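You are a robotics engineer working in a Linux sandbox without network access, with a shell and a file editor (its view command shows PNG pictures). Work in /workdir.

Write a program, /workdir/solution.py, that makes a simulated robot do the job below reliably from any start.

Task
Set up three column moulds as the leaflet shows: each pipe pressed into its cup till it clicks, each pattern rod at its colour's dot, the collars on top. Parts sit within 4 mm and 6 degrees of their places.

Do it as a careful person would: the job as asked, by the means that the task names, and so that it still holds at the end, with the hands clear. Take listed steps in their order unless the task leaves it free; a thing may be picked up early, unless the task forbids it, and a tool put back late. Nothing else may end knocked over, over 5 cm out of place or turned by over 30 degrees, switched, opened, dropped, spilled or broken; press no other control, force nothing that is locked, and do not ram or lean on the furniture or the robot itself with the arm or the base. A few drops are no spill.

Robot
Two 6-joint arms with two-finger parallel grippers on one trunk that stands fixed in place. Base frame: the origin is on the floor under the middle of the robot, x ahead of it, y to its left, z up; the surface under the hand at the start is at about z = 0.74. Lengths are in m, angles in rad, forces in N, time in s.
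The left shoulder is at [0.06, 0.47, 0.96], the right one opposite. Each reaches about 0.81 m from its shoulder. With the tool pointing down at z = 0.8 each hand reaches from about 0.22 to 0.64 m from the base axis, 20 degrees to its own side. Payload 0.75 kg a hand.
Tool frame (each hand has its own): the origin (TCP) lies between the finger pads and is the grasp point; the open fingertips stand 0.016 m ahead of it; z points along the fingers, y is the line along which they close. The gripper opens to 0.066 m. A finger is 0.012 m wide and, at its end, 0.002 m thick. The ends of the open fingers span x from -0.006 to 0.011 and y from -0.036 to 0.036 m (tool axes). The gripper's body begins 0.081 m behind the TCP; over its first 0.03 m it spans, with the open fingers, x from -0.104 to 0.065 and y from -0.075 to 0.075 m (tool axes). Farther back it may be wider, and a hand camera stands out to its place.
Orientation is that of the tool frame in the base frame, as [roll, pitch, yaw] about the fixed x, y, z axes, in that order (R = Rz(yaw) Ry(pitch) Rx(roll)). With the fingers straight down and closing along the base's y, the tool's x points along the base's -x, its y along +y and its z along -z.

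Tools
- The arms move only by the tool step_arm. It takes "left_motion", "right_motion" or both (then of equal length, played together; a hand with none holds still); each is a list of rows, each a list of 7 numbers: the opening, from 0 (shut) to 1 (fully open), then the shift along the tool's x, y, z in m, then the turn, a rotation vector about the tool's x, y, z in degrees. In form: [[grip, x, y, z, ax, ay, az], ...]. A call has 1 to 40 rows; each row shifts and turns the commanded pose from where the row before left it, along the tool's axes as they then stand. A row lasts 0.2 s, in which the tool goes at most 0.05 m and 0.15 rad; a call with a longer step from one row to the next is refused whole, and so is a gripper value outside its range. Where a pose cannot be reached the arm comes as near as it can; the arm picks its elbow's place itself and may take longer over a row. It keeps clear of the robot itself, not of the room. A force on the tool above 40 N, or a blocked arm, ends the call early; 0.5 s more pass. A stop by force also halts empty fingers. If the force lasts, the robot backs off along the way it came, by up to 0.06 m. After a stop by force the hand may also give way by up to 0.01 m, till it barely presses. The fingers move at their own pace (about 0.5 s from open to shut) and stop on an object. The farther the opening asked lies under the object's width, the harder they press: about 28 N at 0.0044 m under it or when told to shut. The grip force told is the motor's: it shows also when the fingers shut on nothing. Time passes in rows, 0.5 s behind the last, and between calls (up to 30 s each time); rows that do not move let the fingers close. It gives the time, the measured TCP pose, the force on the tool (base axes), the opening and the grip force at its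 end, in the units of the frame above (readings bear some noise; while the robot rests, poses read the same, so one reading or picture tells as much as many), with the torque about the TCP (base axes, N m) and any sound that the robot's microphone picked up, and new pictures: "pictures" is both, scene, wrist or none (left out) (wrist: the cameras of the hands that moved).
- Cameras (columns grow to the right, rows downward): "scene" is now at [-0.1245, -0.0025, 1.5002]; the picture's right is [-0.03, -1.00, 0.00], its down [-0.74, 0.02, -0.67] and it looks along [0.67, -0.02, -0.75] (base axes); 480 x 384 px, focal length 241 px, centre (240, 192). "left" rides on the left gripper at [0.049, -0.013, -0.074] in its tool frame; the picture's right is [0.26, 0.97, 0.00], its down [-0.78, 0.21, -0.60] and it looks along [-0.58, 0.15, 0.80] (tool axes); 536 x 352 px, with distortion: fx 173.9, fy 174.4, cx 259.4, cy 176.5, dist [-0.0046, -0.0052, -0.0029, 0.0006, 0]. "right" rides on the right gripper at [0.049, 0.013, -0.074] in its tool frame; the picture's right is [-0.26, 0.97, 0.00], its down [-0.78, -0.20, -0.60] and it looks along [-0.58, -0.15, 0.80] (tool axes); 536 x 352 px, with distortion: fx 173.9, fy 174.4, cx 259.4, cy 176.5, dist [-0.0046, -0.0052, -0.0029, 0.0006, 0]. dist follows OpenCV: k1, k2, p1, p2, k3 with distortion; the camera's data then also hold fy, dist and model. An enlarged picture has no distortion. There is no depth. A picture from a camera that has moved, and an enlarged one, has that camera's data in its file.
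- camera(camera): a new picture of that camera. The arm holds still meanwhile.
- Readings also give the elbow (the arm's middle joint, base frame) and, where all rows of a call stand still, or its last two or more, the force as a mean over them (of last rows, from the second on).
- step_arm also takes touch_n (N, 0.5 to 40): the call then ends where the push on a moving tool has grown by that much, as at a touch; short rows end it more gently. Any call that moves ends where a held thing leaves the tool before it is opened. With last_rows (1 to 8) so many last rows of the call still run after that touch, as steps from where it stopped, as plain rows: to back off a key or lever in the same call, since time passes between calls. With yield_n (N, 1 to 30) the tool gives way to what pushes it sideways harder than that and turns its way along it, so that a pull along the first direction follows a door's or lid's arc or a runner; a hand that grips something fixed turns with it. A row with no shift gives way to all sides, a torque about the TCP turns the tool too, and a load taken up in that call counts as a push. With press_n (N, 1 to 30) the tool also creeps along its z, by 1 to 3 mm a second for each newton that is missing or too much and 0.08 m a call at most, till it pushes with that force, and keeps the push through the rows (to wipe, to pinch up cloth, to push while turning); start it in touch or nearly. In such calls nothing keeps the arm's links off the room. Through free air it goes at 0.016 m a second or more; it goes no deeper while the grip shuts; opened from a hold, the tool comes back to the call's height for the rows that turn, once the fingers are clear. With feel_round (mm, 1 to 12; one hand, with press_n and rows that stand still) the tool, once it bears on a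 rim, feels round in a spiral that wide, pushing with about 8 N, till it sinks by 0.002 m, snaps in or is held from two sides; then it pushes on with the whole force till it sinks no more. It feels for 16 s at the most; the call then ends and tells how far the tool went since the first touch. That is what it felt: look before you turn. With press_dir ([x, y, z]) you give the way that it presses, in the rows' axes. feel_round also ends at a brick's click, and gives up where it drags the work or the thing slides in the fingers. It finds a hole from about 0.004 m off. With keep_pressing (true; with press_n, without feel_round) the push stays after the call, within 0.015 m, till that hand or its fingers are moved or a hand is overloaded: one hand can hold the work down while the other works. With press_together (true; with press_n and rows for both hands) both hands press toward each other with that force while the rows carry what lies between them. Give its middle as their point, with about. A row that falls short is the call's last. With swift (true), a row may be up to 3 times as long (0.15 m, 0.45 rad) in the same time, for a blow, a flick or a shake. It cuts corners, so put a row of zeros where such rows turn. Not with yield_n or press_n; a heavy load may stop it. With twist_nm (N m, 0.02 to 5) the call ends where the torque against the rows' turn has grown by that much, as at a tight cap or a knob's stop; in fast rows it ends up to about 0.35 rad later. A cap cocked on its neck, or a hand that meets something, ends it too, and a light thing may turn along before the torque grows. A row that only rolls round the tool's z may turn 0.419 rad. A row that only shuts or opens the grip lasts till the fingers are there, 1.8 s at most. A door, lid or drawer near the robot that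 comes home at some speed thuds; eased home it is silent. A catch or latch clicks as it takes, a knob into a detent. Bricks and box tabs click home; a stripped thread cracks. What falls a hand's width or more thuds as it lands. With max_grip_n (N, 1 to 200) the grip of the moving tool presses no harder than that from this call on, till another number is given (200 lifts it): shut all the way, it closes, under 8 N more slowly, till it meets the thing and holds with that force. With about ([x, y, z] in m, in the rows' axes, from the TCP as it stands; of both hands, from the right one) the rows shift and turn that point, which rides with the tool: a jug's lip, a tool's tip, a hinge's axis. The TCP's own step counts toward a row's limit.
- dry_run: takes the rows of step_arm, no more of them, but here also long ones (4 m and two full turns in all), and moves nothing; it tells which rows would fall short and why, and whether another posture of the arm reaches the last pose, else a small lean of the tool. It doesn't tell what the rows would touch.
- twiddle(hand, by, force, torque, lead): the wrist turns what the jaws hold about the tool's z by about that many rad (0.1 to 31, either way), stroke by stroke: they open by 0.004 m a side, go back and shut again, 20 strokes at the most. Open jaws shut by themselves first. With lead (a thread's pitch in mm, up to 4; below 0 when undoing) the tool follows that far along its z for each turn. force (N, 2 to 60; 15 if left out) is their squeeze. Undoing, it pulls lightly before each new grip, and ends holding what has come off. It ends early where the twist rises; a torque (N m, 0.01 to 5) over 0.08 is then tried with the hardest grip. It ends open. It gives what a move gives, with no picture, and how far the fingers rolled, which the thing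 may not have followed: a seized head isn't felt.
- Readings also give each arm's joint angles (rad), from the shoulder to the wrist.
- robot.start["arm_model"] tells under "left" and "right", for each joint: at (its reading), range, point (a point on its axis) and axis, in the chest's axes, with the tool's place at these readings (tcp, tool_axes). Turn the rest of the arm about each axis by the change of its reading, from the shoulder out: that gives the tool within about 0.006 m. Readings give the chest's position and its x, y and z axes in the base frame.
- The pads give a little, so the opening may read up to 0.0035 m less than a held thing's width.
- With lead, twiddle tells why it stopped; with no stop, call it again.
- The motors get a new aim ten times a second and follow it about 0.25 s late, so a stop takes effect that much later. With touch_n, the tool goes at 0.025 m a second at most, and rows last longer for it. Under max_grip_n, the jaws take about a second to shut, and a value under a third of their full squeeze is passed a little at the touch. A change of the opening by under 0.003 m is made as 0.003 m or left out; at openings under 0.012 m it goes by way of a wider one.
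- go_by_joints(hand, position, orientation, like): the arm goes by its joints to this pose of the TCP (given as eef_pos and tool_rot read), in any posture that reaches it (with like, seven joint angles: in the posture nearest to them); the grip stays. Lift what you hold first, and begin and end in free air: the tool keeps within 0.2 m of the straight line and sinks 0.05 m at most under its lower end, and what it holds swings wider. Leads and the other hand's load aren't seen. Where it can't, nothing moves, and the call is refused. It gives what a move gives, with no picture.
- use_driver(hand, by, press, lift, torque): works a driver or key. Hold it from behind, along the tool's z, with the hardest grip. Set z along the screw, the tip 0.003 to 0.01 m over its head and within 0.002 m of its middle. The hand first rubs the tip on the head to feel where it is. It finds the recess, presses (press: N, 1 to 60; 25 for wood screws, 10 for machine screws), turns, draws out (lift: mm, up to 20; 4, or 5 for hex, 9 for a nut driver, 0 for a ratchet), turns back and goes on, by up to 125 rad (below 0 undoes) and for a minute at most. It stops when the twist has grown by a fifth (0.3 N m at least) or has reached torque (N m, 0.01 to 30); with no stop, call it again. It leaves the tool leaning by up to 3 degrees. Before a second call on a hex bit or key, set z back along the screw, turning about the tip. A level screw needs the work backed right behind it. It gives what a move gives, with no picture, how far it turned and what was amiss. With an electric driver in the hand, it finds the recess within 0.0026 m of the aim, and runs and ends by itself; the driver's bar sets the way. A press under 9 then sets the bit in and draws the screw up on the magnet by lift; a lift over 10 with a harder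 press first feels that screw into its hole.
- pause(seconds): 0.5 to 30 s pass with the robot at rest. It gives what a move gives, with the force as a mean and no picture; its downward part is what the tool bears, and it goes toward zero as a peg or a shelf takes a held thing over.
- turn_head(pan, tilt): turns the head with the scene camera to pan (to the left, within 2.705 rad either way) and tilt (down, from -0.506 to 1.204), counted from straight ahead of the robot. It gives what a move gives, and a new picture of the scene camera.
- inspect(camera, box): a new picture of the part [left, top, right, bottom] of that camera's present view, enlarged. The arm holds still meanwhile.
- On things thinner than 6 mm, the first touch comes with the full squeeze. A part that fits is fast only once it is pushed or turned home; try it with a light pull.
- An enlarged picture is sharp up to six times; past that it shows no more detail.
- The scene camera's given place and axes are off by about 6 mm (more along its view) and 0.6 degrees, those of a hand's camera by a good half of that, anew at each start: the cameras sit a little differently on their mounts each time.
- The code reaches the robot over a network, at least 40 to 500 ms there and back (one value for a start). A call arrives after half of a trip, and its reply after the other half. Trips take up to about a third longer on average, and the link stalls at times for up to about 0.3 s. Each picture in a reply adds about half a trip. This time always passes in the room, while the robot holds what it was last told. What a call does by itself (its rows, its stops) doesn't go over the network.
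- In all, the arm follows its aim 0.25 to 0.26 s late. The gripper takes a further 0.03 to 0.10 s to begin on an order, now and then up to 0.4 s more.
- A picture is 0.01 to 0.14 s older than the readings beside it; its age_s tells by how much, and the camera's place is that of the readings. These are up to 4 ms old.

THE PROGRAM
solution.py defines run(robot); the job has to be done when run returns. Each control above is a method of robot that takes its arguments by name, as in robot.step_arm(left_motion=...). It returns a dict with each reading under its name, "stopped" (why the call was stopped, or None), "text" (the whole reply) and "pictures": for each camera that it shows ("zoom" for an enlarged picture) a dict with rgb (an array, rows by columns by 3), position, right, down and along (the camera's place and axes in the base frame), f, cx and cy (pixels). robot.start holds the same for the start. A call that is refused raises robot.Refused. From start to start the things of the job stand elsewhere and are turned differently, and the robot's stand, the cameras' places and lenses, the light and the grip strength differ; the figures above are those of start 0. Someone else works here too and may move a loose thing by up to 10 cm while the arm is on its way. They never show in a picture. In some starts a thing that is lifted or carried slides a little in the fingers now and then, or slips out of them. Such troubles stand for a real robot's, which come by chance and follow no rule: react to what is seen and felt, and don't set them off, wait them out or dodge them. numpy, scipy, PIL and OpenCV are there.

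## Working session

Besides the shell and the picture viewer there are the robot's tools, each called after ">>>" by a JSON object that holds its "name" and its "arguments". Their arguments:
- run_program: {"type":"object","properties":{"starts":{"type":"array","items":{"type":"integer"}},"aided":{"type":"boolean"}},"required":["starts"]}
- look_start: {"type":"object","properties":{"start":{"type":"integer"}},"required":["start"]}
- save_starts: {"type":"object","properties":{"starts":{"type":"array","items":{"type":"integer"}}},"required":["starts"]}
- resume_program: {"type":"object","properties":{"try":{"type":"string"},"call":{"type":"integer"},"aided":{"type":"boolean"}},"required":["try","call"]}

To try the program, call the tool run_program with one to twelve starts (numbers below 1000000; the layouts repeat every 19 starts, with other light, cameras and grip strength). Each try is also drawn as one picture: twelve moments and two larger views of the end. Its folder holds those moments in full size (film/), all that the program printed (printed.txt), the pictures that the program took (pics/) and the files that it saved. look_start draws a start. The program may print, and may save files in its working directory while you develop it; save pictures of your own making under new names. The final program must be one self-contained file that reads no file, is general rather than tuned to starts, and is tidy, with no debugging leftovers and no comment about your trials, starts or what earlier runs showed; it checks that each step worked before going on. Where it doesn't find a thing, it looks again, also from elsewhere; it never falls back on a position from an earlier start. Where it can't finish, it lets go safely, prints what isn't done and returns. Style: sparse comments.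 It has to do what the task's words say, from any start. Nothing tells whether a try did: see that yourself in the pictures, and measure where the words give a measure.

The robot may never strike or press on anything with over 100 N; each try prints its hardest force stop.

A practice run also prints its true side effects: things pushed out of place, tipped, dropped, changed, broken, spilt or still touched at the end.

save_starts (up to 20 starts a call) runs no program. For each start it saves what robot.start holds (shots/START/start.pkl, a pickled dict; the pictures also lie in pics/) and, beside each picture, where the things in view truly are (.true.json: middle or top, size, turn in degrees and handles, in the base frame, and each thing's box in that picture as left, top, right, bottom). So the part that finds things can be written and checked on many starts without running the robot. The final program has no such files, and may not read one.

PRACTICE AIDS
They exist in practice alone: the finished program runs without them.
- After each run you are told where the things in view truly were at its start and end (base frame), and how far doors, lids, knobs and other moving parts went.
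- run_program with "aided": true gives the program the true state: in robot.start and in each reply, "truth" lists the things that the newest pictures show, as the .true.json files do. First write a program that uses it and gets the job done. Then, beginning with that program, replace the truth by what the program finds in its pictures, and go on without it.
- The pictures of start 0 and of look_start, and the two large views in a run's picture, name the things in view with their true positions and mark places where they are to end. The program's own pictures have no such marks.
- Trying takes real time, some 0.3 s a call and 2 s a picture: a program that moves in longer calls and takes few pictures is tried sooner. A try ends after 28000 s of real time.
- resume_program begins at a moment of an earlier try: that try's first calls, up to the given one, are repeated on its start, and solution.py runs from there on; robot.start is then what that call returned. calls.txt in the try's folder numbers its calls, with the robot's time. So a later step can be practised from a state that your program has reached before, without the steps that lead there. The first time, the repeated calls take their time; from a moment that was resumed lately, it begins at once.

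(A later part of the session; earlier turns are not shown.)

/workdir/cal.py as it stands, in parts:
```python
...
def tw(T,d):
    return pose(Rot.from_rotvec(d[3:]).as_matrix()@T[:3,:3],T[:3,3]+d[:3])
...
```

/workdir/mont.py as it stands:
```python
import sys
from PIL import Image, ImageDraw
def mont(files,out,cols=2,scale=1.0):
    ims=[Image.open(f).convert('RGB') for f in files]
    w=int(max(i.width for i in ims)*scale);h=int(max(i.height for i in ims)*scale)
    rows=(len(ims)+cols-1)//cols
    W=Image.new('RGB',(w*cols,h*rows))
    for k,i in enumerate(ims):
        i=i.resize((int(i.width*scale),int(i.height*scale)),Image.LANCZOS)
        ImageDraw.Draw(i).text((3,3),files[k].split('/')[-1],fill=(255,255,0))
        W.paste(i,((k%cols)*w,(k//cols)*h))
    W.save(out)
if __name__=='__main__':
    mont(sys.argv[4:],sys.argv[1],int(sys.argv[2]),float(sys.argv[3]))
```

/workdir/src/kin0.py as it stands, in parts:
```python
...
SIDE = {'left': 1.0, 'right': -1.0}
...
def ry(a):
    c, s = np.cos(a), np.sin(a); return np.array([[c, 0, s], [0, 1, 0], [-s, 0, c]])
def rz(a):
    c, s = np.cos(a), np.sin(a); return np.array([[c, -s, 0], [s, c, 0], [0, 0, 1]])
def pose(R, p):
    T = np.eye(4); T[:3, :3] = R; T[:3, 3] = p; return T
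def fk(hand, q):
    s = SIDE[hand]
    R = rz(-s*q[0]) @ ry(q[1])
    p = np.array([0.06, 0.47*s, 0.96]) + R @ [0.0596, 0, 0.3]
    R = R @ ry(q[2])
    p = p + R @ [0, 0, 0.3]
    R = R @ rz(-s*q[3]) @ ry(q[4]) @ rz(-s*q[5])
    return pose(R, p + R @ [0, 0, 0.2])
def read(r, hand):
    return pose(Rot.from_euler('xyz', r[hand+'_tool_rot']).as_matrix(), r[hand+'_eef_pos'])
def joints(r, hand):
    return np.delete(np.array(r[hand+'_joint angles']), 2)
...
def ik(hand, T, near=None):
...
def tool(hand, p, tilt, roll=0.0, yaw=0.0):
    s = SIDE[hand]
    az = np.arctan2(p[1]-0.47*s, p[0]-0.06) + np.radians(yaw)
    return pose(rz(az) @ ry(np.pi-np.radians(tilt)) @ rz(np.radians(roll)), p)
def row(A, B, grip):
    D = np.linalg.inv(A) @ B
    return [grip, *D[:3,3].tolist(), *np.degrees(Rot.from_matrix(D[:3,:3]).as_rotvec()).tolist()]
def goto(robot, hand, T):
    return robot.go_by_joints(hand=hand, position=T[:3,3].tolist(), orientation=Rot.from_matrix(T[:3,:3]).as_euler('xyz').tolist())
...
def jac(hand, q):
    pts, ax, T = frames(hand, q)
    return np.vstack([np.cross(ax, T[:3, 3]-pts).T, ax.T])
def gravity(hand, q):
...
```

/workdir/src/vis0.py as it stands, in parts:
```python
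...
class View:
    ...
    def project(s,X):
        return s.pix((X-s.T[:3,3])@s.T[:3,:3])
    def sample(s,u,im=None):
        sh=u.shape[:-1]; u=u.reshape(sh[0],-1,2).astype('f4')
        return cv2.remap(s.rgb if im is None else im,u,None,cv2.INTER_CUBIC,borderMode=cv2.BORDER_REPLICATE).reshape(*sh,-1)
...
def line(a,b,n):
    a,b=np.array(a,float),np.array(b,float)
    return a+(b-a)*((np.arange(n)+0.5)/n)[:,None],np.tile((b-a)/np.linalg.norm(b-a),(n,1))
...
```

View /workdir/m.png

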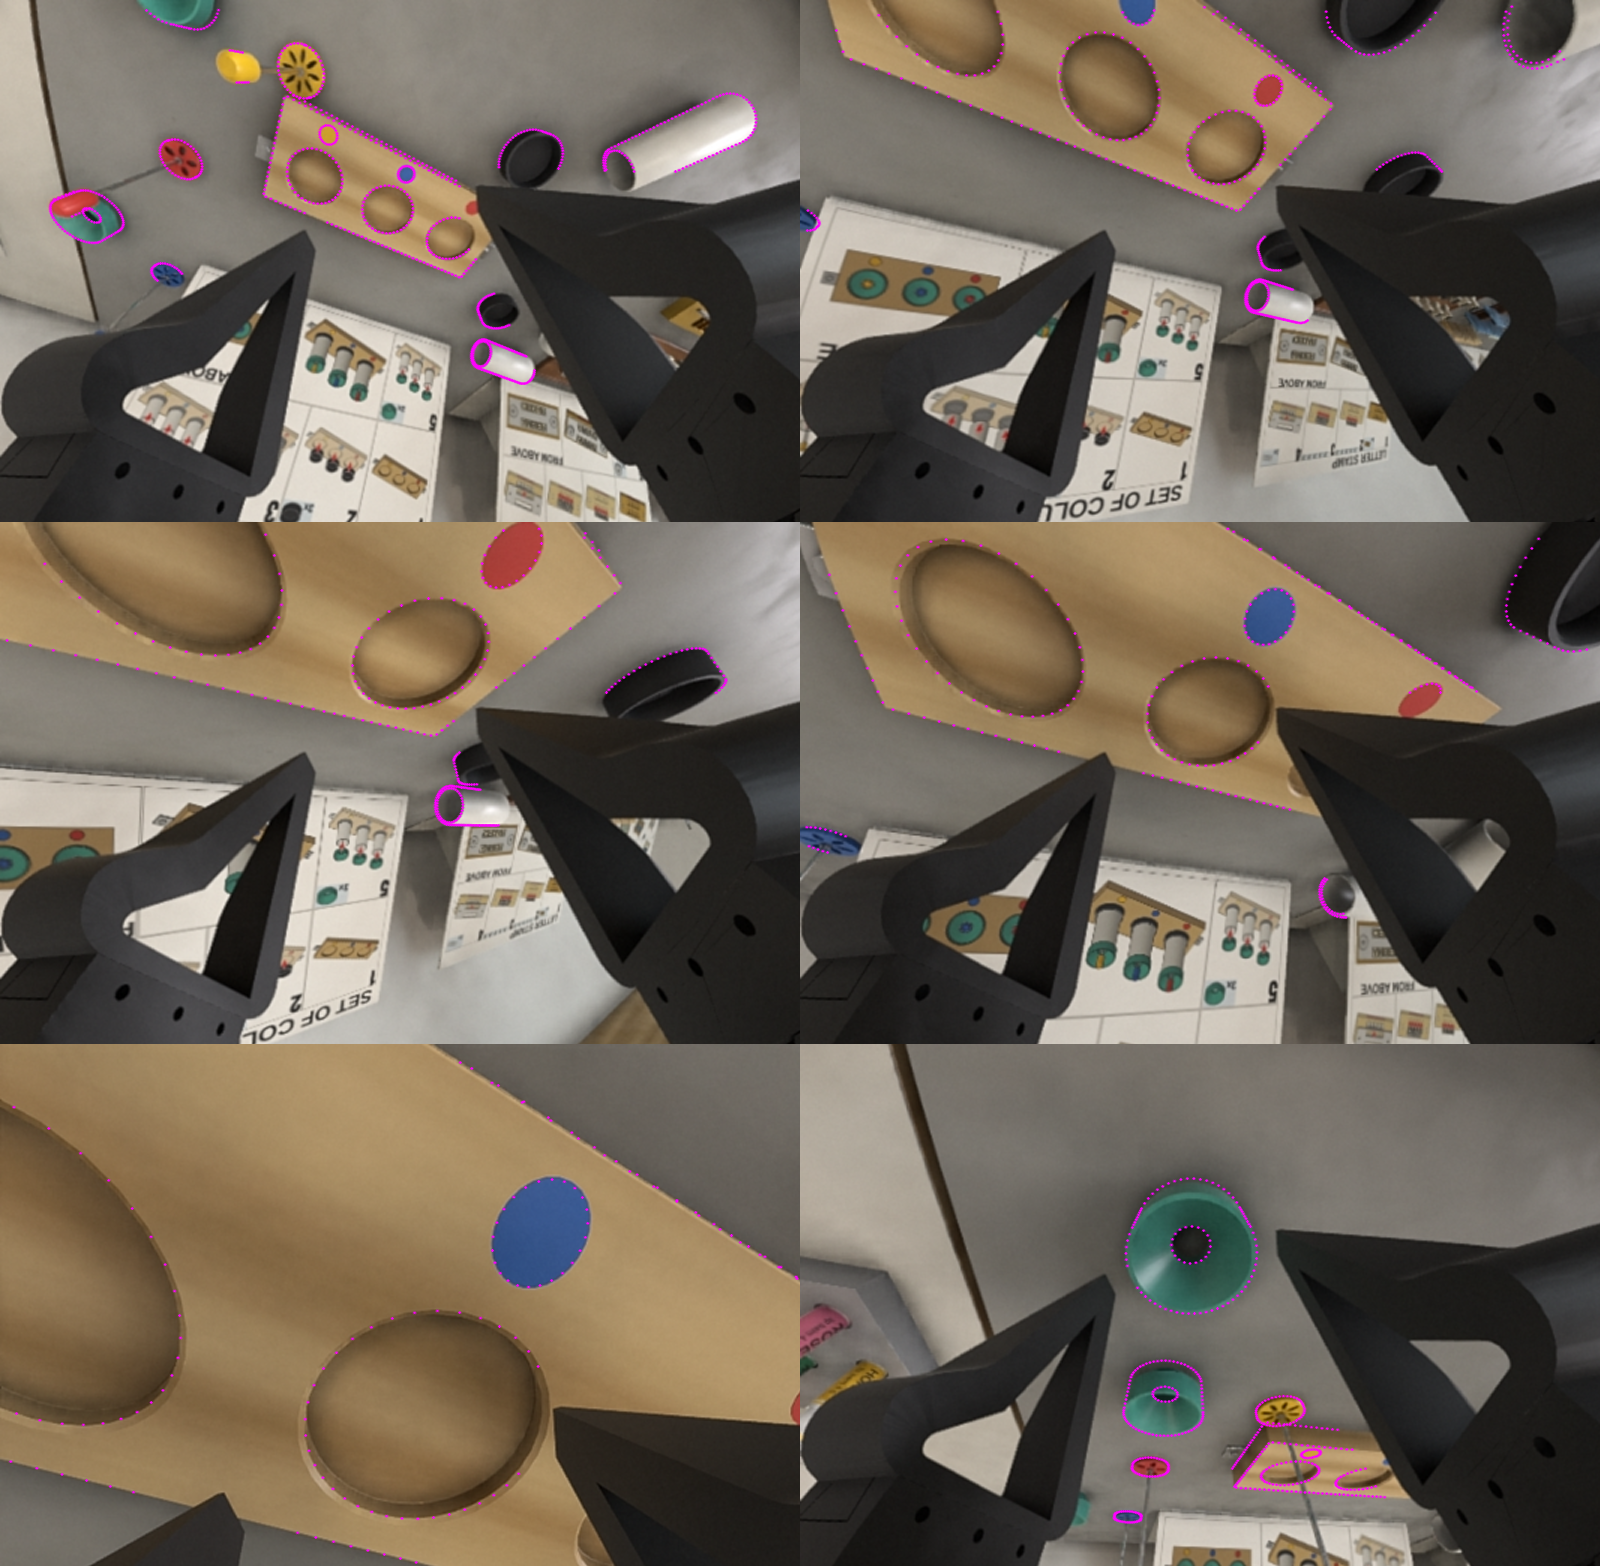

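```bash
cd /workdir; cat > t.py <<'E'
exec(open('cal.py').read().split("if __name__")[0])
from scipy.optimize import least_squares
Vs,O,D=pickle.load(open('ba0.pkl','rb'))
def dif(A,B): return np.r_[A[:3,3]-B[:3,3],Rot.from_matrix(A[:3,:3]@B[:3,:3].T).as_rotvec()]
for hand in SIDE:
    V=[v for v in Vs if v[0]==hand and v[1]==hand]
    Ms=[np.linalg.inv(read(v[4],hand))@v[3] for v in V]
    M=pose(Rot.from_matrix([m[:3,:3] for m in Ms]).mean().as_matrix(),np.mean([m[:3,3] for m in Ms],0)); print(hand,M.round(5).tolist(),np.std([dif(m,M) for m in Ms],0)*1e3)
    for mode in (0,1,2):
        pr=np.r_[[0.03]*6,[0.002]*3,[0.004]*3,[0.003,0.003,0.03,0.03,0.03] if mode else [1e-9]*5,[0.003]*3+[0.005]*3 if mode>1 else [1e-9]*6]
        def f(x):
            x=x*pr; out=[]
            for v in V:
                q=joints(v[4],hand); g=gravity(hand,q)
                q=ik(hand,read(v[4],hand),q)
                T=tw(fk(hand,q+x[:6]+np.r_[0,x[12:17]*g[1:]])@tw(M,x[6:12]),x[17:23])
                out.append(dif(v[2],T)/np.r_[[0.0005]*3,[0.001]*3])
            return np.r_[np.concatenate(out),x/pr]
        s=least_squares(f,np.zeros(23)); x=s.x*pr; r=s.fun[:-23].reshape(-1,6)*np.r_[[0.5]*3,[0.0573]*3]
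        print(mode,'off',np.degrees(x[:6]),'mount',x[6:9]*1e3,np.degrees(x[9:12]),'flex',x[12:17]*1e3,'base',x[17:]*1e3,'rms',r.std(0))
        if mode==1: print(r)
E
python3 t.py
```

```text
left [[0.25608, -0.7756, -0.57694, 0.04855], [0.96665, 0.20525, 0.15314, -0.0129], [-0.00035, -0.59692, 0.8023, -0.07421], [0.0, 0.0, 0.0, 1.0]] [0.09 0.08 0.15 0.56 0.86 0.41]
0 off [ 0.96 -0.23  0.77 -1.79 -1.96  1.38] mount [-0.33 -0.57  1.51] [-0.42 -0.36 -0.02] flex [ 0.  0. -0. -0.  0.] base [-0. -0.  0.  0. -0.  0.] rms [0.63 0.69 0.65 0.1  0.16 0.05]
1 off [ 0.96 -0.22  0.52 -1.78 -1.97  1.37] mount [-0.35 -0.52  1.35] [-0.44 -0.35 -0.02] flex [-0.01  1.45 11.34 -4.29  0.13] base [ 0. -0. -0.  0.  0.  0.] rms [0.59 0.68 0.7  0.11 0.15 0.05]
[[-0.07 -0.41  0.83  0.01  0.12 -0.03]
 [-1.53  0.08 -0.48 -0.09 -0.14  0.04]
 [-1.15 -0.61  0.72  0.04 -0.01  0.05]
 [-0.78 -0.42  0.17  0.18 -0.17  0.08]
 [ 0.04  0.42  0.    0.2  -0.25  0.12]
 [-0.22  0.63 -0.89 -0.1  -0.06  0.02]
 [ 0.3   0.78 -0.83 -0.12  0.01 -0.03]
 [-0.11 -1.55 -0.83  0.06  0.03  0.02]
 [ 0.15 -0.11  0.9  -0.07  0.26  0.  ]]
2 off [ 0.73  1.   -0.83 -1.74 -1.15  0.68] mount [-0.52 -0.43  1.27] [-0.32 -0.3  -0.01] flex [ -1.12   0.66 -18.93  -0.96  -0.36] base [-4.76  0.96 -1.13 -1.13 -2.83  8.  ] rms [0.46 0.31 0.48 0.03 0.08 0.04]
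right [[-0.25599, -0.77587, -0.57663, 0.04845], [0.96668, -0.20494, -0.1534, 0.01297], [0.00084, -0.59668, 0.80248, -0.07455], [0.0, 0.0, 0.0, 1.0]] [0.25 0.18 0.2  0.78 0.62 0.46]
0 off [-0.05  0.04 -0.15  0.19  0.16 -1.52] mount [ 0.64 -1.01  1.26] [-0.09 -0.24 -0.01] flex [ 0. -0. -0. -0. -0.] base [-0.  0.  0.  0. -0.  0.] rms [0.6  0.39 0.42 0.06 0.1  0.05]
1 off [-0.05  0.13 -0.24  0.19  0.16 -1.52] mount [ 0.67 -1.01  1.18] [-0.09 -0.25 -0.01] flex [-0.2   0.45  2.36 -0.08  1.97] base [-0. -0. -0. -0. -0.  0.] rms [0.57 0.41 0.42 0.06 0.09 0.05]
[[ 0.59 -0.53  0.37  0.02  0.1   0.01]
 [ 0.49 -0.42 -0.13  0.02  0.05  0.02]
 [-0.58 -0.12 -0.29  0.01 -0.14 -0.03]
 [-0.1   0.14 -0.1  -0.04  0.02 -0.05]
 [ 0.57  0.06  0.63  0.01  0.16  0.02]
 [-0.25 -0.01 -0.12  0.   -0.01  0.03]
 [-0.9   0.69  0.26 -0.12 -0.04 -0.12]
 [-0.82  0.5  -0.68  0.08 -0.17 -0.02]
 [-0.12  0.18  0.02 -0.02  0.06  0.08]
 [-0.62 -0.22 -0.4   0.01 -0.12 -0.02]
 [-1.09  0.66  0.02 -0.15 -0.04 -0.09]
 [ 0.29 -0.08  0.8   0.11  0.1   0.01]
 [-0.11 -0.9  -0.43  0.05 -0.11  0.05]
 [ 0.32 -0.15 -0.54  0.05 -0.03  0.03]
 [ 0.37  0.16 -0.64 -0.02  0.07  0.04]
 [ 0.71 -0.29  0.21 -0.02  0.02 -0.06]
 [ 0.56 -0.46  0.4   0.05  0.1  -0.05]]
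2 off [ 0.08  0.01 -0.24  0.11  0.21 -1.71] mount [ 0.52 -0.76  0.33] [-0.1  -0.23 -0.02] flex [-0.01 -0.07  0.84 -1.18  1.34] base [ 0.36 -0.83 -1.64  0.34  2.22 -6.09] rms [0.46 0.4  0.38 0.05 0.09 0.04]
```

```bash
cd /workdir
cat > src/exp3.py <<'E'
import time
def run(robot):
    L=[]; t0=time.time()
    goto(robot,'left',tool('left',[0.15,0.75,1.1],0))
    cam=robot.start['pictures']['scene']; h='right'
    def zoom(c,w):
        d=np.array(c)-cam['position']; z=d@cam['along']; u=cam['cx']+cam['f']*(d@cam['right'])/z; v=cam['cy']+cam['f']*(d@cam['down'])/z
        return robot.inspect(camera='scene',box=[int(u-w),int(v-0.8*w),int(u+w),int(v+0.8*w)])
    p=np.array([0.42,-0.02,1.12])
    for ro in (0,90):
        # tool z square to the line of sight
        T=pose(rz(np.pi/2)@ry(np.pi/2)@rz(np.radians(35+ro)),p)
        r=goto(robot,h,T); r=robot.pause(seconds=0.5); L.append(('shape',r,zoom(p+[0,-0.12,0],75)))
    T=tool(h,[0.4,-0.2,0.98],0); r=goto(robot,h,T)
    for g in (1,0.66,0.33,0):
        r=robot.step_arm(right_motion=[[g,0,0,0,0,0,0]]*3,pictures='wrist'); L.append(('open',r,None))
    print('t',time.time()-t0,r['time_s'])
    for tilt,yaw in ((30,0),(15,40)):
        T=tool(h,[0.33,-0.12,0.80],tilt,0,yaw); r=goto(robot,h,tool(h,[0.33,-0.12,0.95],tilt,0,yaw)); r=goto(robot,h,T)
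        d=T[:3,:3].T@[0,0,-0.004]
        r=robot.step_arm(right_motion=[[0,*d,0,0,0]]*12,touch_n=5); print(r['text']); 
        T=read(r,h); q0=joints(r,h); qc=ik(h,T); K=np.array([43,265,227,10.4,37,10.4])
        L.append(('touch',r,qc))
        for F in [(0,0,0),(0,0,5),(0,0,10),(0,0,15),(0,0,20),(3,0,20),(0,3,20),(-3,0,20),(0,-3,20),(0,0,25),(0,0,15),(0,0,5),(0,0,0)]:
            q=qc-jac(h,q0)[:3].T@np.array(F)/K; B=fk(h,q); rows=[]
            for k in (1,2,3):
                M=fk(h,ik(h,T,q)+(q-ik(h,T,q))/(4-k)); rows.append(row(T,M,0)); T=M
            r=robot.step_arm(right_motion=rows); L.append(('press',r,q))
            print(F,r['right_contact_force'],r['right_wrist_torque'],r['right_eef_pos'],np.round((joints(r,h)-q)*1e3),np.round((joints(r,h)-q0)*1e3),r['stopped'])
        d=T[:3,:3].T@[0,0,0.03]
        r=robot.step_arm(right_motion=[[0,*d,0,0,0]]*3); T[2,3]+=0.09; print('lag after',np.round((joints(r,h)-ik(h,T))*1e3))
        r=robot.step_arm(right_motion=[[0,*(-d),0,0,0]]); T[2,3]-=0.03; print('lag after',np.round((joints(r,h)-ik(h,T))*1e3))
        print('t',time.time()-t0,r['time_s'])
    pickle.dump(L,open('log.pkl','wb'))
E
cat src/kin0.py src/exp3.py > solution.py
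```

```text
(no output)
```

>>> {"name": "run_program", "arguments": {"starts": [0], "aided": true}}

```text
start 0: the program ran to its end; ended at 65 s after 48 calls; force stops 0; side effects: none; picture: runs/006_start0/film.png
truly, at the start (base frame, m): end cup middle [0.401, -0.005, 0.751], turned -88.0 degrees; red pattern rod middle [0.57, -0.35, 0.81], turned 99.0 degrees; pouring collar middle [0.294, -0.36, 0.754], turned -47.0 degrees; end cup middle [0.474, 0.147, 0.751], turned 0.0 degrees; blue pattern rod middle [0.758, -0.365, 0.81], turned 6.0 degrees; pouring collar middle [0.418, -0.355, 0.754], turned 41.0 degrees; end cup middle [0.596, 0.113, 0.751], turned 149.0 degrees; yellow pattern rod middle [0.434, -0.25, 0.81], turned -38.0 degrees; pouring collar middle [0.688, -0.448, 0.754], turned 174.0 degrees; mould pipe middle [0.326, 0.107, 0.765], turned -124.0 degrees; mould pipe middle [0.567, 0.22, 0.765], turned 117.0 degrees; mould pipe middle [0.686, 0.191, 0.765], turned 166.0 degrees; letter t middle [0.562, 0.324, 0.759], turned -90.0 degrees; letter r middle [0.562, 0.366, 0.759], turned -90.0 degrees; brass letter holder middle [0.453, 0.45, 0.76], turned -90.0 degrees; letter e middle [0.606, 0.324, 0.759], turned -90.0 degrees
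truly, at the end (base frame, m): end cup middle [0.401, -0.005, 0.751], turned -88.0 degrees; red pattern rod middle [0.57, -0.35, 0.81], turned 99.0 degrees; pouring collar middle [0.294, -0.36, 0.754], turned -47.0 degrees; end cup middle [0.474, 0.147, 0.751], turned 0.0 degrees; blue pattern rod middle [0.758, -0.365, 0.81], turned 6.0 degrees; pouring collar middle [0.418, -0.355, 0.754], turned 41.0 degrees; end cup middle [0.596, 0.113, 0.751], turned 149.0 degrees; yellow pattern rod middle [0.434, -0.25, 0.81], turned -38.0 degrees; pouring collar middle [0.688, -0.448, 0.754], turned 174.0 degrees; mould pipe middle [0.326, 0.107, 0.765], turned -124.0 degrees; mould pipe middle [0.567, 0.22, 0.765], turned 117.0 degrees; mould pipe middle [0.686, 0.191, 0.765], turned 166.0 degrees; rose lip balm middle [0.372, -0.554, 0.776], turned -90.0 degrees; honey lip balm middle [0.418, -0.554, 0.776], turned -40.0 degrees
.6]
right_wrist_torque: [-0.07, 0.08, -0.02]
right_opening: 0.0
right_gripper_force: 21.6
right_joint angles: [0.833, 0.569, 0.0, 1.874, 0.356, 0.553, -1.07]
right_elbow: [0.202, -0.313, 1.1811]
right joints allow a turn about the tool's z of: [4.014, -1.92]
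chest position: [-0.0, 0.0, 0.96]
chest axes: [[1.0, 0.0, 0.0001], [0.0, 1.0, 0.0], [-0.0001, 0.0, 1.0]]
head pan, tilt: [-0.03, 0.841]
stopped in row 12 (right hand): the force on the tool changed by as much as was asked; the commanded pose now lies on the row's line, as far along as the tool got
(0, 0, 0) [-0.4, -0.4, 2.9] [-0.05, 0.08, 0.01] [0.3277, -0.1209, 0.7573] [ 1.  1. -2. -4.  1.  3.] [ 1.  0.  0. -2.  0.  0.] None
(0, 0, 5) [-0.5, 0.5, 5.2] [0.07, -0.01, -0.05] [0.3277, -0.1209, 0.7573] [ 3. -7. -7.  1. -3.  7.] [ 3.  0.  0. -9. -1.  4.] None
(0, 0, 10) [0.5, 2.1, 9.9] [-0.1, 0.05, -0.05] [0.3277, -0.1209, 0.7572] [  3. -18. -10.  11.  -6.   7.] [  3.  -2.   2. -10.  -1.   4.] None
(0, 0, 15) [1.7, 4.1, 11.5] [0.02, -0.06, -0.02] [0.3274, -0.1208, 0.7572] [  8. -26. -15.   2. -13.  12.] [  8.  -2.   2. -30.  -5.   9.] None
(0, 0, 20) [2.8, 3.9, 16.1] [-0.04, -0.02, -0.05] [0.3274, -0.1208, 0.7572] [  8. -34. -20.  11. -16.   7.] [  8.  -2.   2. -33.  -5.   4.] None
(3, 0, 20) [8.5, 4.6, 12.0] [0.0, -0.18, 0.11] [0.3271, -0.1207, 0.7573] [-14. -36. -24. -10. -30.  12.] [ 10.  -2.   2. -38.  -5.   9.] None
(0, 3, 20) [1.8, 11.6, 13.2] [0.14, -0.02, -0.04] [0.327, -0.1212, 0.7573] [ 29. -36. -26.  25. -20.   3.] [ 10.  -2.   0. -44.  -1.   0.] None
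(-3, 0, 20) [-4.0, 5.0, 18.8] [-0.06, 0.08, -0.04] [0.327, -0.1211, 0.7572] [ 37. -33. -18.   8.  -0.  10.] [ 13.  -2.   0. -51.  -3.   7.] None
(0, -3, 20) [3.0, -0.8, 15.7] [-0.1, -0.11, 0.09] [0.3272, -0.1212, 0.7573] [-11. -32. -18. -16.  -4.  12.] [  8.  -2.   0. -35.  -1.   9.] None
(0, 0, 25) [3.2, 7.5, 18.2] [0.05, 0.02, -0.02] [0.3273, -0.1211, 0.7573] [ 10. -42. -27.  13. -15.  10.] [ 10.  -2.   0. -42.  -1.   7.] None
(0, 0, 15) [1.9, 3.3, 8.7] [0.02, -0.1, -0.01] [0.3273, -0.121, 0.7573] [  8. -26. -17.  -1.  -8.   8.] [  8.  -2.   0. -33.   0.   5.] None
(0, 0, 5) [0.0, 0.2, 2.4] [-0.07, -0.03, 0.01] [0.3274, -0.1211, 0.7574] [  5.  -9.  -7. -14.   0.  10.] [  5.  -2.   0. -24.   2.   7.] None
(0, 0, 0) [-0.4, -0.8, 1.0] [-0.01, -0.05, 0.06] [0.3273, -0.1212, 0.7574] [  3.  -1.  -2. -16.   3.  10.] [  3.  -2.   0. -14.   2.   7.] None
lag after [ 3. 14.  7. -2. -2.  0.]
lag after [  3. -12. -12. -11.   8.  20.]
t 53.68526005744934 65.0
```

```bash
cd /workdir; D=$(ls -d runs/*_start0 | tail -1); echo $D; grep -v -E "^(left|chest|head|right_(el|op|gr|to))" $D/printed.txt | cut -c1-200; python3 mont.py m.png 2 1.6 $D/pics/*zoom.png $(ls $D/pics/*right.png | tail -4)
```

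```text
runs/006_start0
t 15.310935735702515 18.6
time_s: 24.5
right_eef_pos: [0.329, -0.124, 0.7583]
right_contact_force: [0.1, -1.0, 3.4]
right_wrist_torque: [-0.01, -0.01, 0.01]
right_joint angles: [0.909, 0.497, 0.0, 2.14, -0.028, -0.007, 0.028]
right joints allow a turn about the tool's z of: [6.109, -6.109]
stopped in row 12 (right hand): the force on the tool changed by as much as was asked; the commanded pose now lies on the row's line, as far along as the tool got
(0, 0, 0) [1.0, 1.8, 0.5] [0.03, -0.03, -0.05] [0.3289, -0.1243, 0.7583] [-1.000e+00  0.000e+00 -0.000e+00 -3.086e+03 -9.000e+00  3.084e+03] [ 0.  0.  0. -2.  4.  0.] None
(0, 0, 5) [0.7, -0.4, 1.4] [0.0, 0.02, 0.0] [0.329, -0.1238, 0.7586] [ 1.000e+00 -9.000e+00 -5.000e+00 -3.080e+03 -2.400e+01  3.073e+03] [  2.  -1.   0.   4.   2. -11.] None
(0, 0, 10) [1.2, -1.6, 5.8] [-0.07, 0.01, -0.01] [0.3287, -0.1236, 0.7583] [ 1.000e+00 -1.600e+01 -8.000e+00 -3.093e+03 -4.900e+01  3.087e+03] [ 2.  0.  3. -9. -9.  3.] None
(0, 0, 15) [-2.7, -6.0, 13.8] [-0.16, 0.05, 0.0] [0.3285, -0.1236, 0.7583] [ 1.000e+00 -2.500e+01 -9.000e+00 -3.115e+03 -7.400e+01  3.112e+03] [  2.   0.   7. -31. -21.  28.] None
(0, 0, 20) [-4.9, -8.7, 20.6] [-0.21, 0.16, 0.02] [0.3285, -0.1237, 0.7582] [ 1.000e+00 -3.300e+01 -7.000e+00 -3.108e+03 -1.030e+02  3.110e+03] [  2.   0.  14. -24. -37.  26.] None
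(3, 0, 20) [-1.9, -11.3, 23.3] [-0.27, 0.04, 0.04] [0.3285, -0.1234, 0.7584] [  -25.   -34.    -6. -3116.  -121.  3122.] [  0.   0.  19. -33. -47.  38.] None
(0, 3, 20) [-9.3, -8.5, 24.5] [-0.16, 0.24, 0.01] [0.3285, -0.1234, 0.7584] [   18.   -35.    -7. -3145.  -129.  3150.] [  0.   0.  19. -61. -51.  66.] None
(-3, 0, 20) [-8.2, -4.6, 20.8] [0.02, 0.11, 0.03] [0.3286, -0.1235, 0.7584] [ 2.300e+01 -3.100e+01  1.000e+00 -3.150e+03 -1.070e+02  3.152e+03] [  0.   0.  19. -66. -49.  68.] None
(0, -3, 20) [-2.3, -7.8, 19.4] [-0.09, 0.02, 0.01] [0.3286, -0.1235, 0.7584] [-1.800e+01 -3.100e+01 -2.000e+00 -3.095e+03 -9.700e+01  3.098e+03] [  2.   0.  15. -12. -42.  14.] None
(0, 0, 25) [-8.3, -11.4, 26.5] [-0.3, 0.16, -0.05] [0.3284, -0.1233, 0.7584] [-1.000e+00 -3.900e+01 -5.000e+00 -3.131e+03 -1.350e+02  3.128e+03] [  0.   2.  22. -47. -56.  44.] None
(0, 0, 15) [-3.0, -3.9, 14.6] [-0.07, 0.0, 0.06] [0.3286, -0.1234, 0.7585] [-1.000e+00 -2.500e+01 -2.000e+00 -3.192e+03 -9.100e+01  3.189e+03] [   0.    0.   14. -108.  -38.  105.] None
(0, 0, 5) [-0.3, -0.5, 6.1] [0.06, -0.04, 0.01] [0.329, -0.1232, 0.7587] [-1.000e+00 -8.000e+00 -3.000e+00 -3.236e+03 -3.500e+01  3.236e+03] [   0.    0.    2. -152.   -9.  152.] None
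(0, 0, 0) [1.2, -0.1, 1.1] [0.08, -0.05, 0.0] [0.329, -0.1232, 0.7587] [ 1.000e+00  0.000e+00 -4.000e+00 -3.234e+03 -8.000e+00  3.238e+03] [   2.    0.   -4. -150.    5.  154.] None
lag after [  5.   7.   3. -11.  18.   9.]
lag after [  5. -22.  -9.  -6.  30.   5.]
t 32.53809428215027 41.6
time_s: 47.6
right_eef_pos: [0.3278, -0.1209, 0.7573]
right_contact_force: [-1.5, -1.1, 5.6]
right_wrist_torque: [-0.07, 0.08, -0.02]
right_joint angles: [0.833, 0.569, 0.0, 1.874, 0.356, 0.553, -1.07]
right joints allow a turn about the tool's z of: [4.014, -1.92]
stopped in row 12 (right hand): the force on the tool changed by as much as was asked; the commanded pose now lies on the row's line, as far along as the tool got
(0, 0, 0) [-0.4, -0.4, 2.9] [-0.05, 0.08, 0.01] [0.3277, -0.1209, 0.7573] [ 1.  1. -2. -4.  1.  3.] [ 1.  0.  0. -2.  0.  0.] None
(0, 0, 5) [-0.5, 0.5, 5.2] [0.07, -0.01, -0.05] [0.3277, -0.1209, 0.7573] [ 3. -7. -7.  1. -3.  7.] [ 3.  0.  0. -9. -1.  4.] None
(0, 0, 10) [0.5, 2.1, 9.9] [-0.1, 0.05, -0.05] [0.3277, -0.1209, 0.7572] [  3. -18. -10.  11.  -6.   7.] [  3.  -2.   2. -10.  -1.   4.] None
(0, 0, 15) [1.7, 4.1, 11.5] [0.02, -0.06, -0.02] [0.3274, -0.1208, 0.7572] [  8. -26. -15.   2. -13.  12.] [  8.  -2.   2. -30.  -5.   9.] None
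(0, 0, 20) [2.8, 3.9, 16.1] [-0.04, -0.02, -0.05] [0.3274, -0.1208, 0.7572] [  8. -34. -20.  11. -16.   7.] [  8.  -2.   2. -33.  -5.   4.] None
(3, 0, 20) [8.5, 4.6, 12.0] [0.0, -0.18, 0.11] [0.3271, -0.1207, 0.7573] [-14. -36. -24. -10. -30.  12.] [ 10.  -2.   2. -38.  -5.   9.] None
(0, 3, 20) [1.8, 11.6, 13.2] [0.14, -0.02, -0.04] [0.327, -0.1212, 0.7573] [ 29. -36. -26.  25. -20.   3.] [ 10.  -2.   0. -44.  -1.   0.] None
(-3, 0, 20) [-4.0, 5.0, 18.8] [-0.06, 0.08, -0.04] [0.327, -0.1211, 0.7572] [ 37. -33. -18.   8.  -0.  10.] [ 13.  -2.   0. -51.  -3.   7.] None
(0, -3, 20) [3.0, -0.8, 15.7] [-0.1, -0.11, 0.09] [0.3272, -0.1212, 0.7573] [-11. -32. -18. -16.  -4.  12.] [  8.  -2.   0. -35.  -1.   9.] None
(0, 0, 25) [3.2, 7.5, 18.2] [0.05, 0.02, -0.02] [0.3273, -0.1211, 0.7573] [ 10. -42. -27.  13. -15.  10.] [ 10.  -2.   0. -42.  -1.   7.] None
(0, 0, 15) [1.9, 3.3, 8.7] [0.02, -0.1, -0.01] [0.3273, -0.121, 0.7573] [  8. -26. -17.  -1.  -8.   8.] [  8.  -2.   0. -33.   0.   5.] None
(0, 0, 5) [0.0, 0.2, 2.4] [-0.07, -0.03, 0.01] [0.3274, -0.1211, 0.7574] [  5.  -9.  -7. -14.   0.  10.] [  5.  -2.   0. -24.   2.   7.] None
(0, 0, 0) [-0.4, -0.8, 1.0] [-0.01, -0.05, 0.06] [0.3273, -0.1212, 0.7574] [  3.  -1.  -2. -16.   3.  10.] [  3.  -2.   0. -14.   2.   7.] None
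lag after [ 3. 14.  7. -2. -2.  0.]
lag after [  3. -12. -12. -11.   8.  20.]
t 53.68526005744934 65.0
```

View /workdir/m.png

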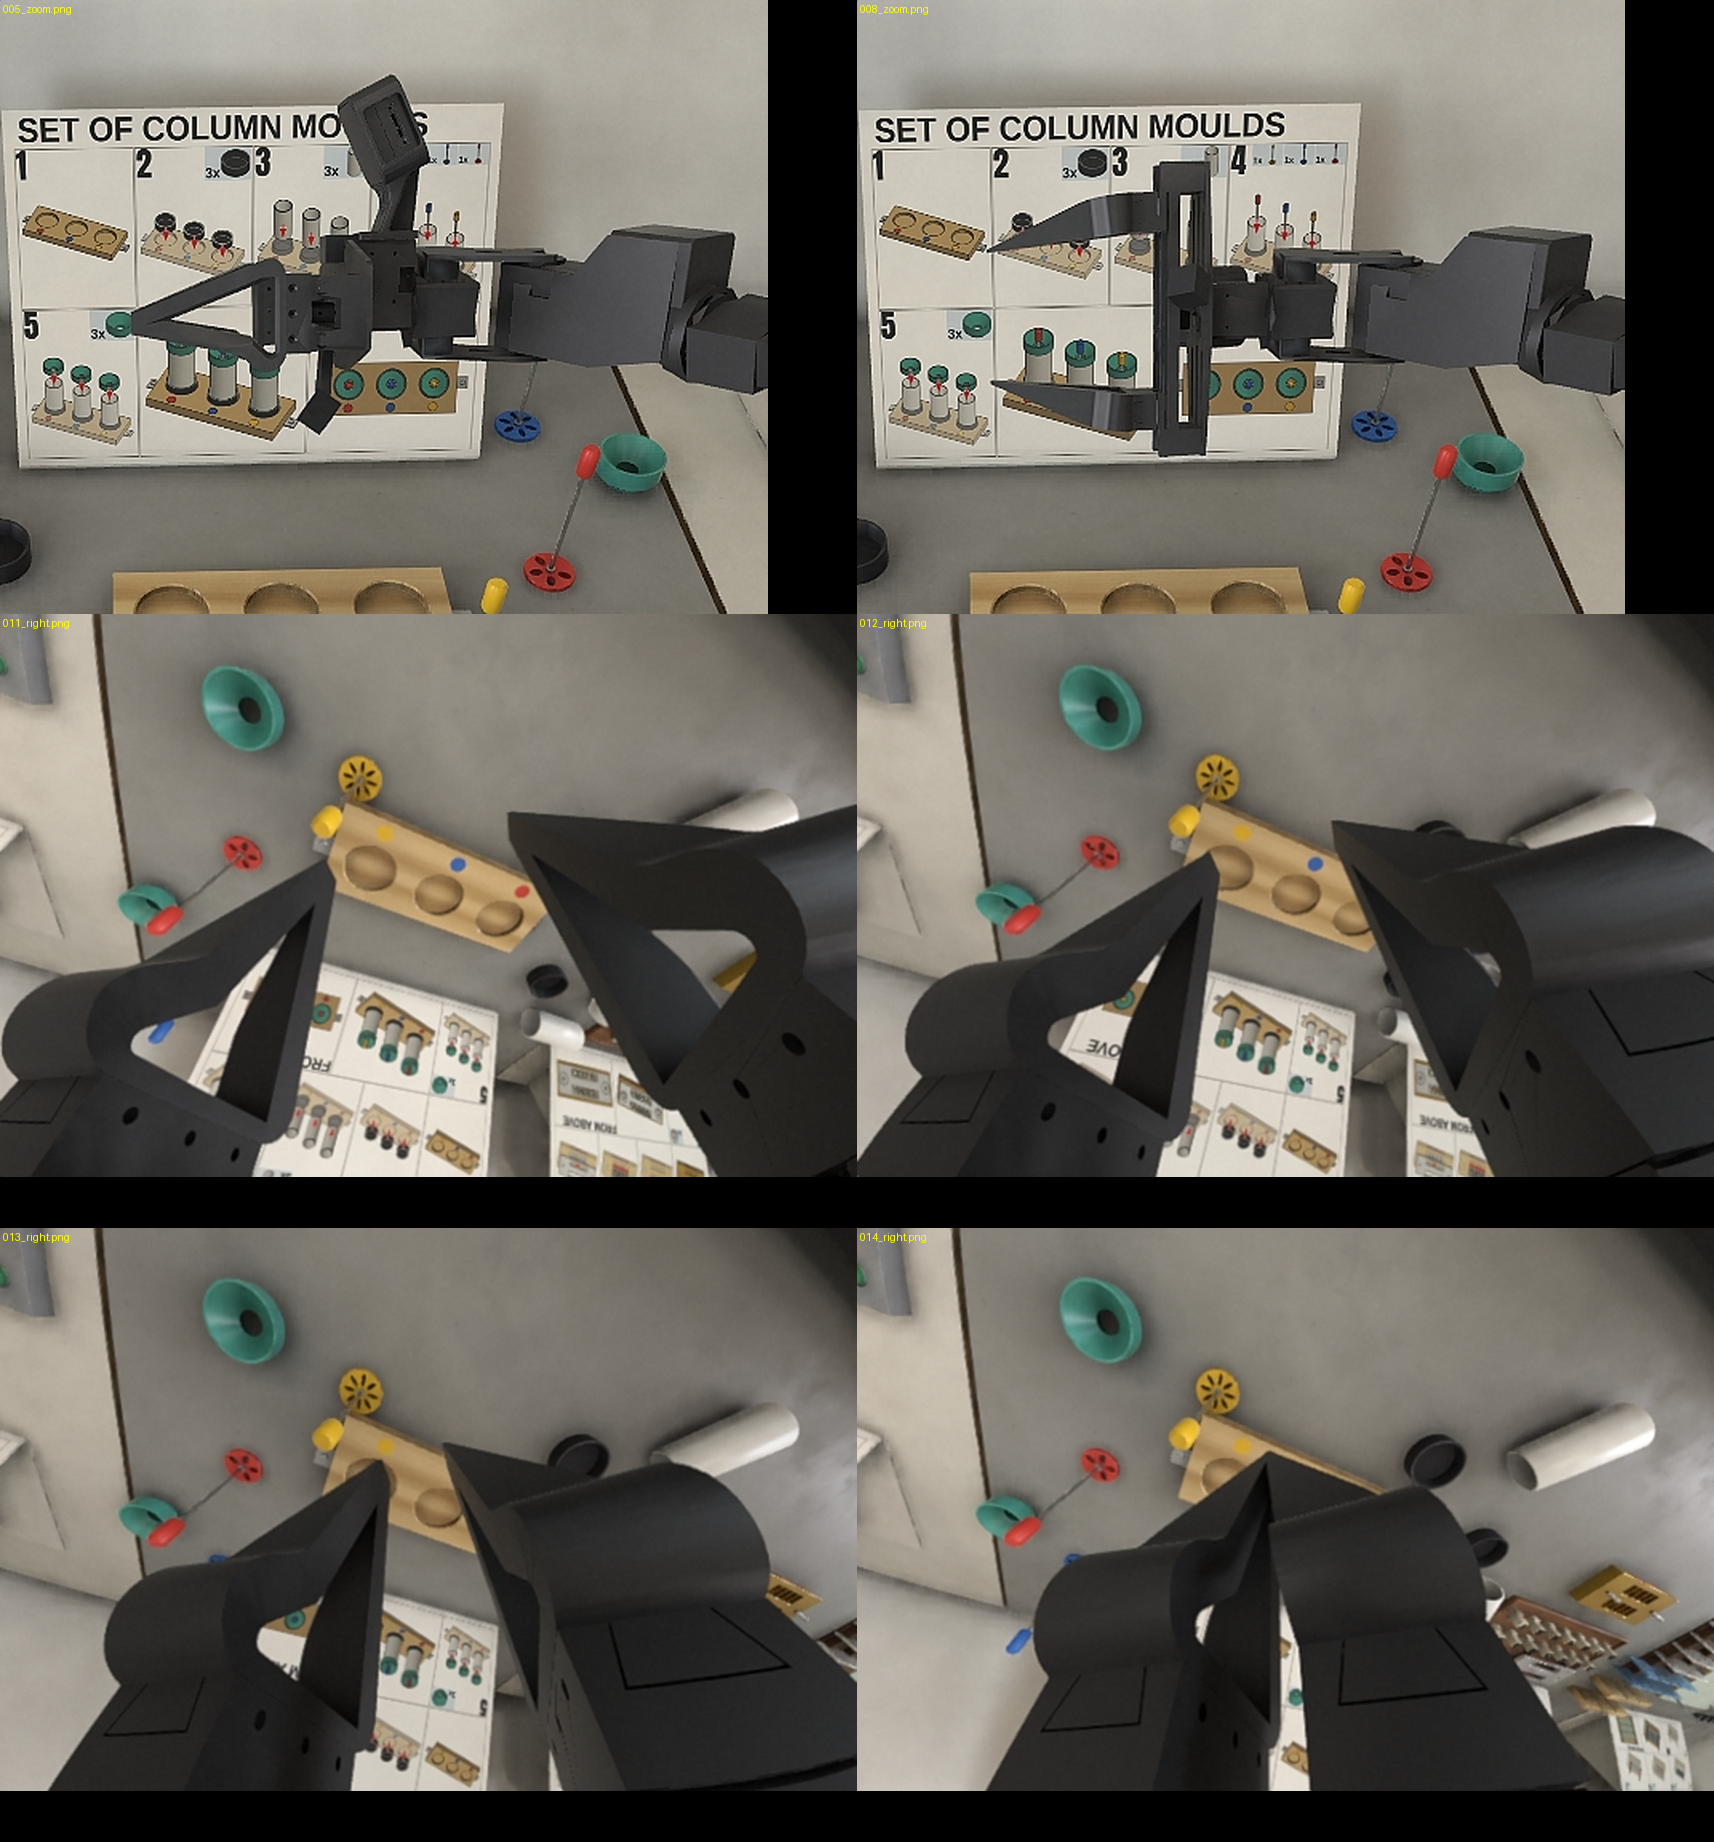

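```bash
cd /workdir; cat > t.py <<'E'
exec(open('cal.py').read().split("if __name__")[0])
L=pickle.load(open('runs/006_start0/log.pkl','rb')); h='right'
P=[(r,q) for t,r,q in L if t=='press']
for part in (P[:13],P[13:]):
    A=[];B=[]
    for r,q in part:
        qm=joints(r,h); qq=ik(h,fk(h,q),qm); J=jac(h,qm)
        A.append(qm-qq); B.append(J.T@np.r_[r['right_contact_force'],r['right_wrist_torque']])
    A=np.array(A);B=np.array(B)
    print([np.polyfit(A[:,j],B[:,j],1).round(2).tolist() for j in range(6)], gravity(h,qm))
    print([ (1/np.polyfit(B[:,j],A[:,j],1)[0]).round(1) for j in range(6)])
Vs,O,D=pickle.load(open('ba0.pkl','rb'))
off=np.radians([-0.05,0.04,-0.15,0.19,0.16,-1.52])
ims=[]
for (t,r,z),ax in zip(L[:2],(0,1)):
    v=View(z['pictures']['zoom']); v.T=tw(v.T,np.r_[-0.0044,0.0035,-0.003,np.radians([-0.13,0.18,0.28])])
    T=fk(h,ik(h,read(r,h),joints(r,h))+off)
    a=np.arange(-0.125,0.085,0.0005); zz=np.arange(0.03,-0.33,-0.0005); Aa,Z=np.meshgrid(a,zz,indexing='ij')
    X=np.zeros(Aa.shape+(3,)); X[...,ax]=Aa; X[...,2]=Z
    print('view dir in tool',(T[:3,3]-v.T[:3,3])@T[:3,:3])
    im=v.sample(v.project(X@T[:3,:3].T+T[:3,3])).clip(0,255); im=(255*(im/255)**0.7).astype('u1')[...,::-1].copy()
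    im=cv2.resize(im,None,fx=2,fy=2,interpolation=cv2.INTER_CUBIC)
    for k in range(-120,81,20): y=int((k+125)*4); cv2.line(im,(0,y),(1440,y),(255,0,255) if k==0 else (255,200,0),1); cv2.putText(im,str(k),(0,y),0,0.5,(0,0,255),1)
    for k in range(20,-330,-20): x=int((30-k)*4); cv2.line(im,(x,0),(x,840),(255,0,255) if k==0 else (255,200,0),1); cv2.putText(im,str(k),(x,835),0,0.5,(0,0,255),1)
    ims.append(im)
cv2.imwrite('m.png',np.vstack(ims))
E
python3 t.py
```

```text
[[73.72, -0.33], [212.7, -0.13], [-88.49, -1.2], [0.16, -0.01], [22.71, -0.52], [-0.04, -0.01]] [0.   5.79 2.07 0.   0.39 0.  ]
[np.float64(85.3), np.float64(225.8), np.float64(-273.2), np.float64(1.7), np.float64(38.8), np.float64(-13.1)]
[[84.42, -0.24], [211.26, -0.39], [302.22, 0.72], [31.55, 0.36], [81.22, -0.15], [-12.06, 0.09]] [ 0.    6.4   2.38 -0.11  0.12  0.  ]
[np.float64(87.9), np.float64(223.1), np.float64(312.6), np.float64(38.7), np.float64(88.3), np.float64(-38.6)]
view dir in tool [ 0.01 -0.67 -0.02]
view dir in tool [-0.67 -0.02 -0.02]
```

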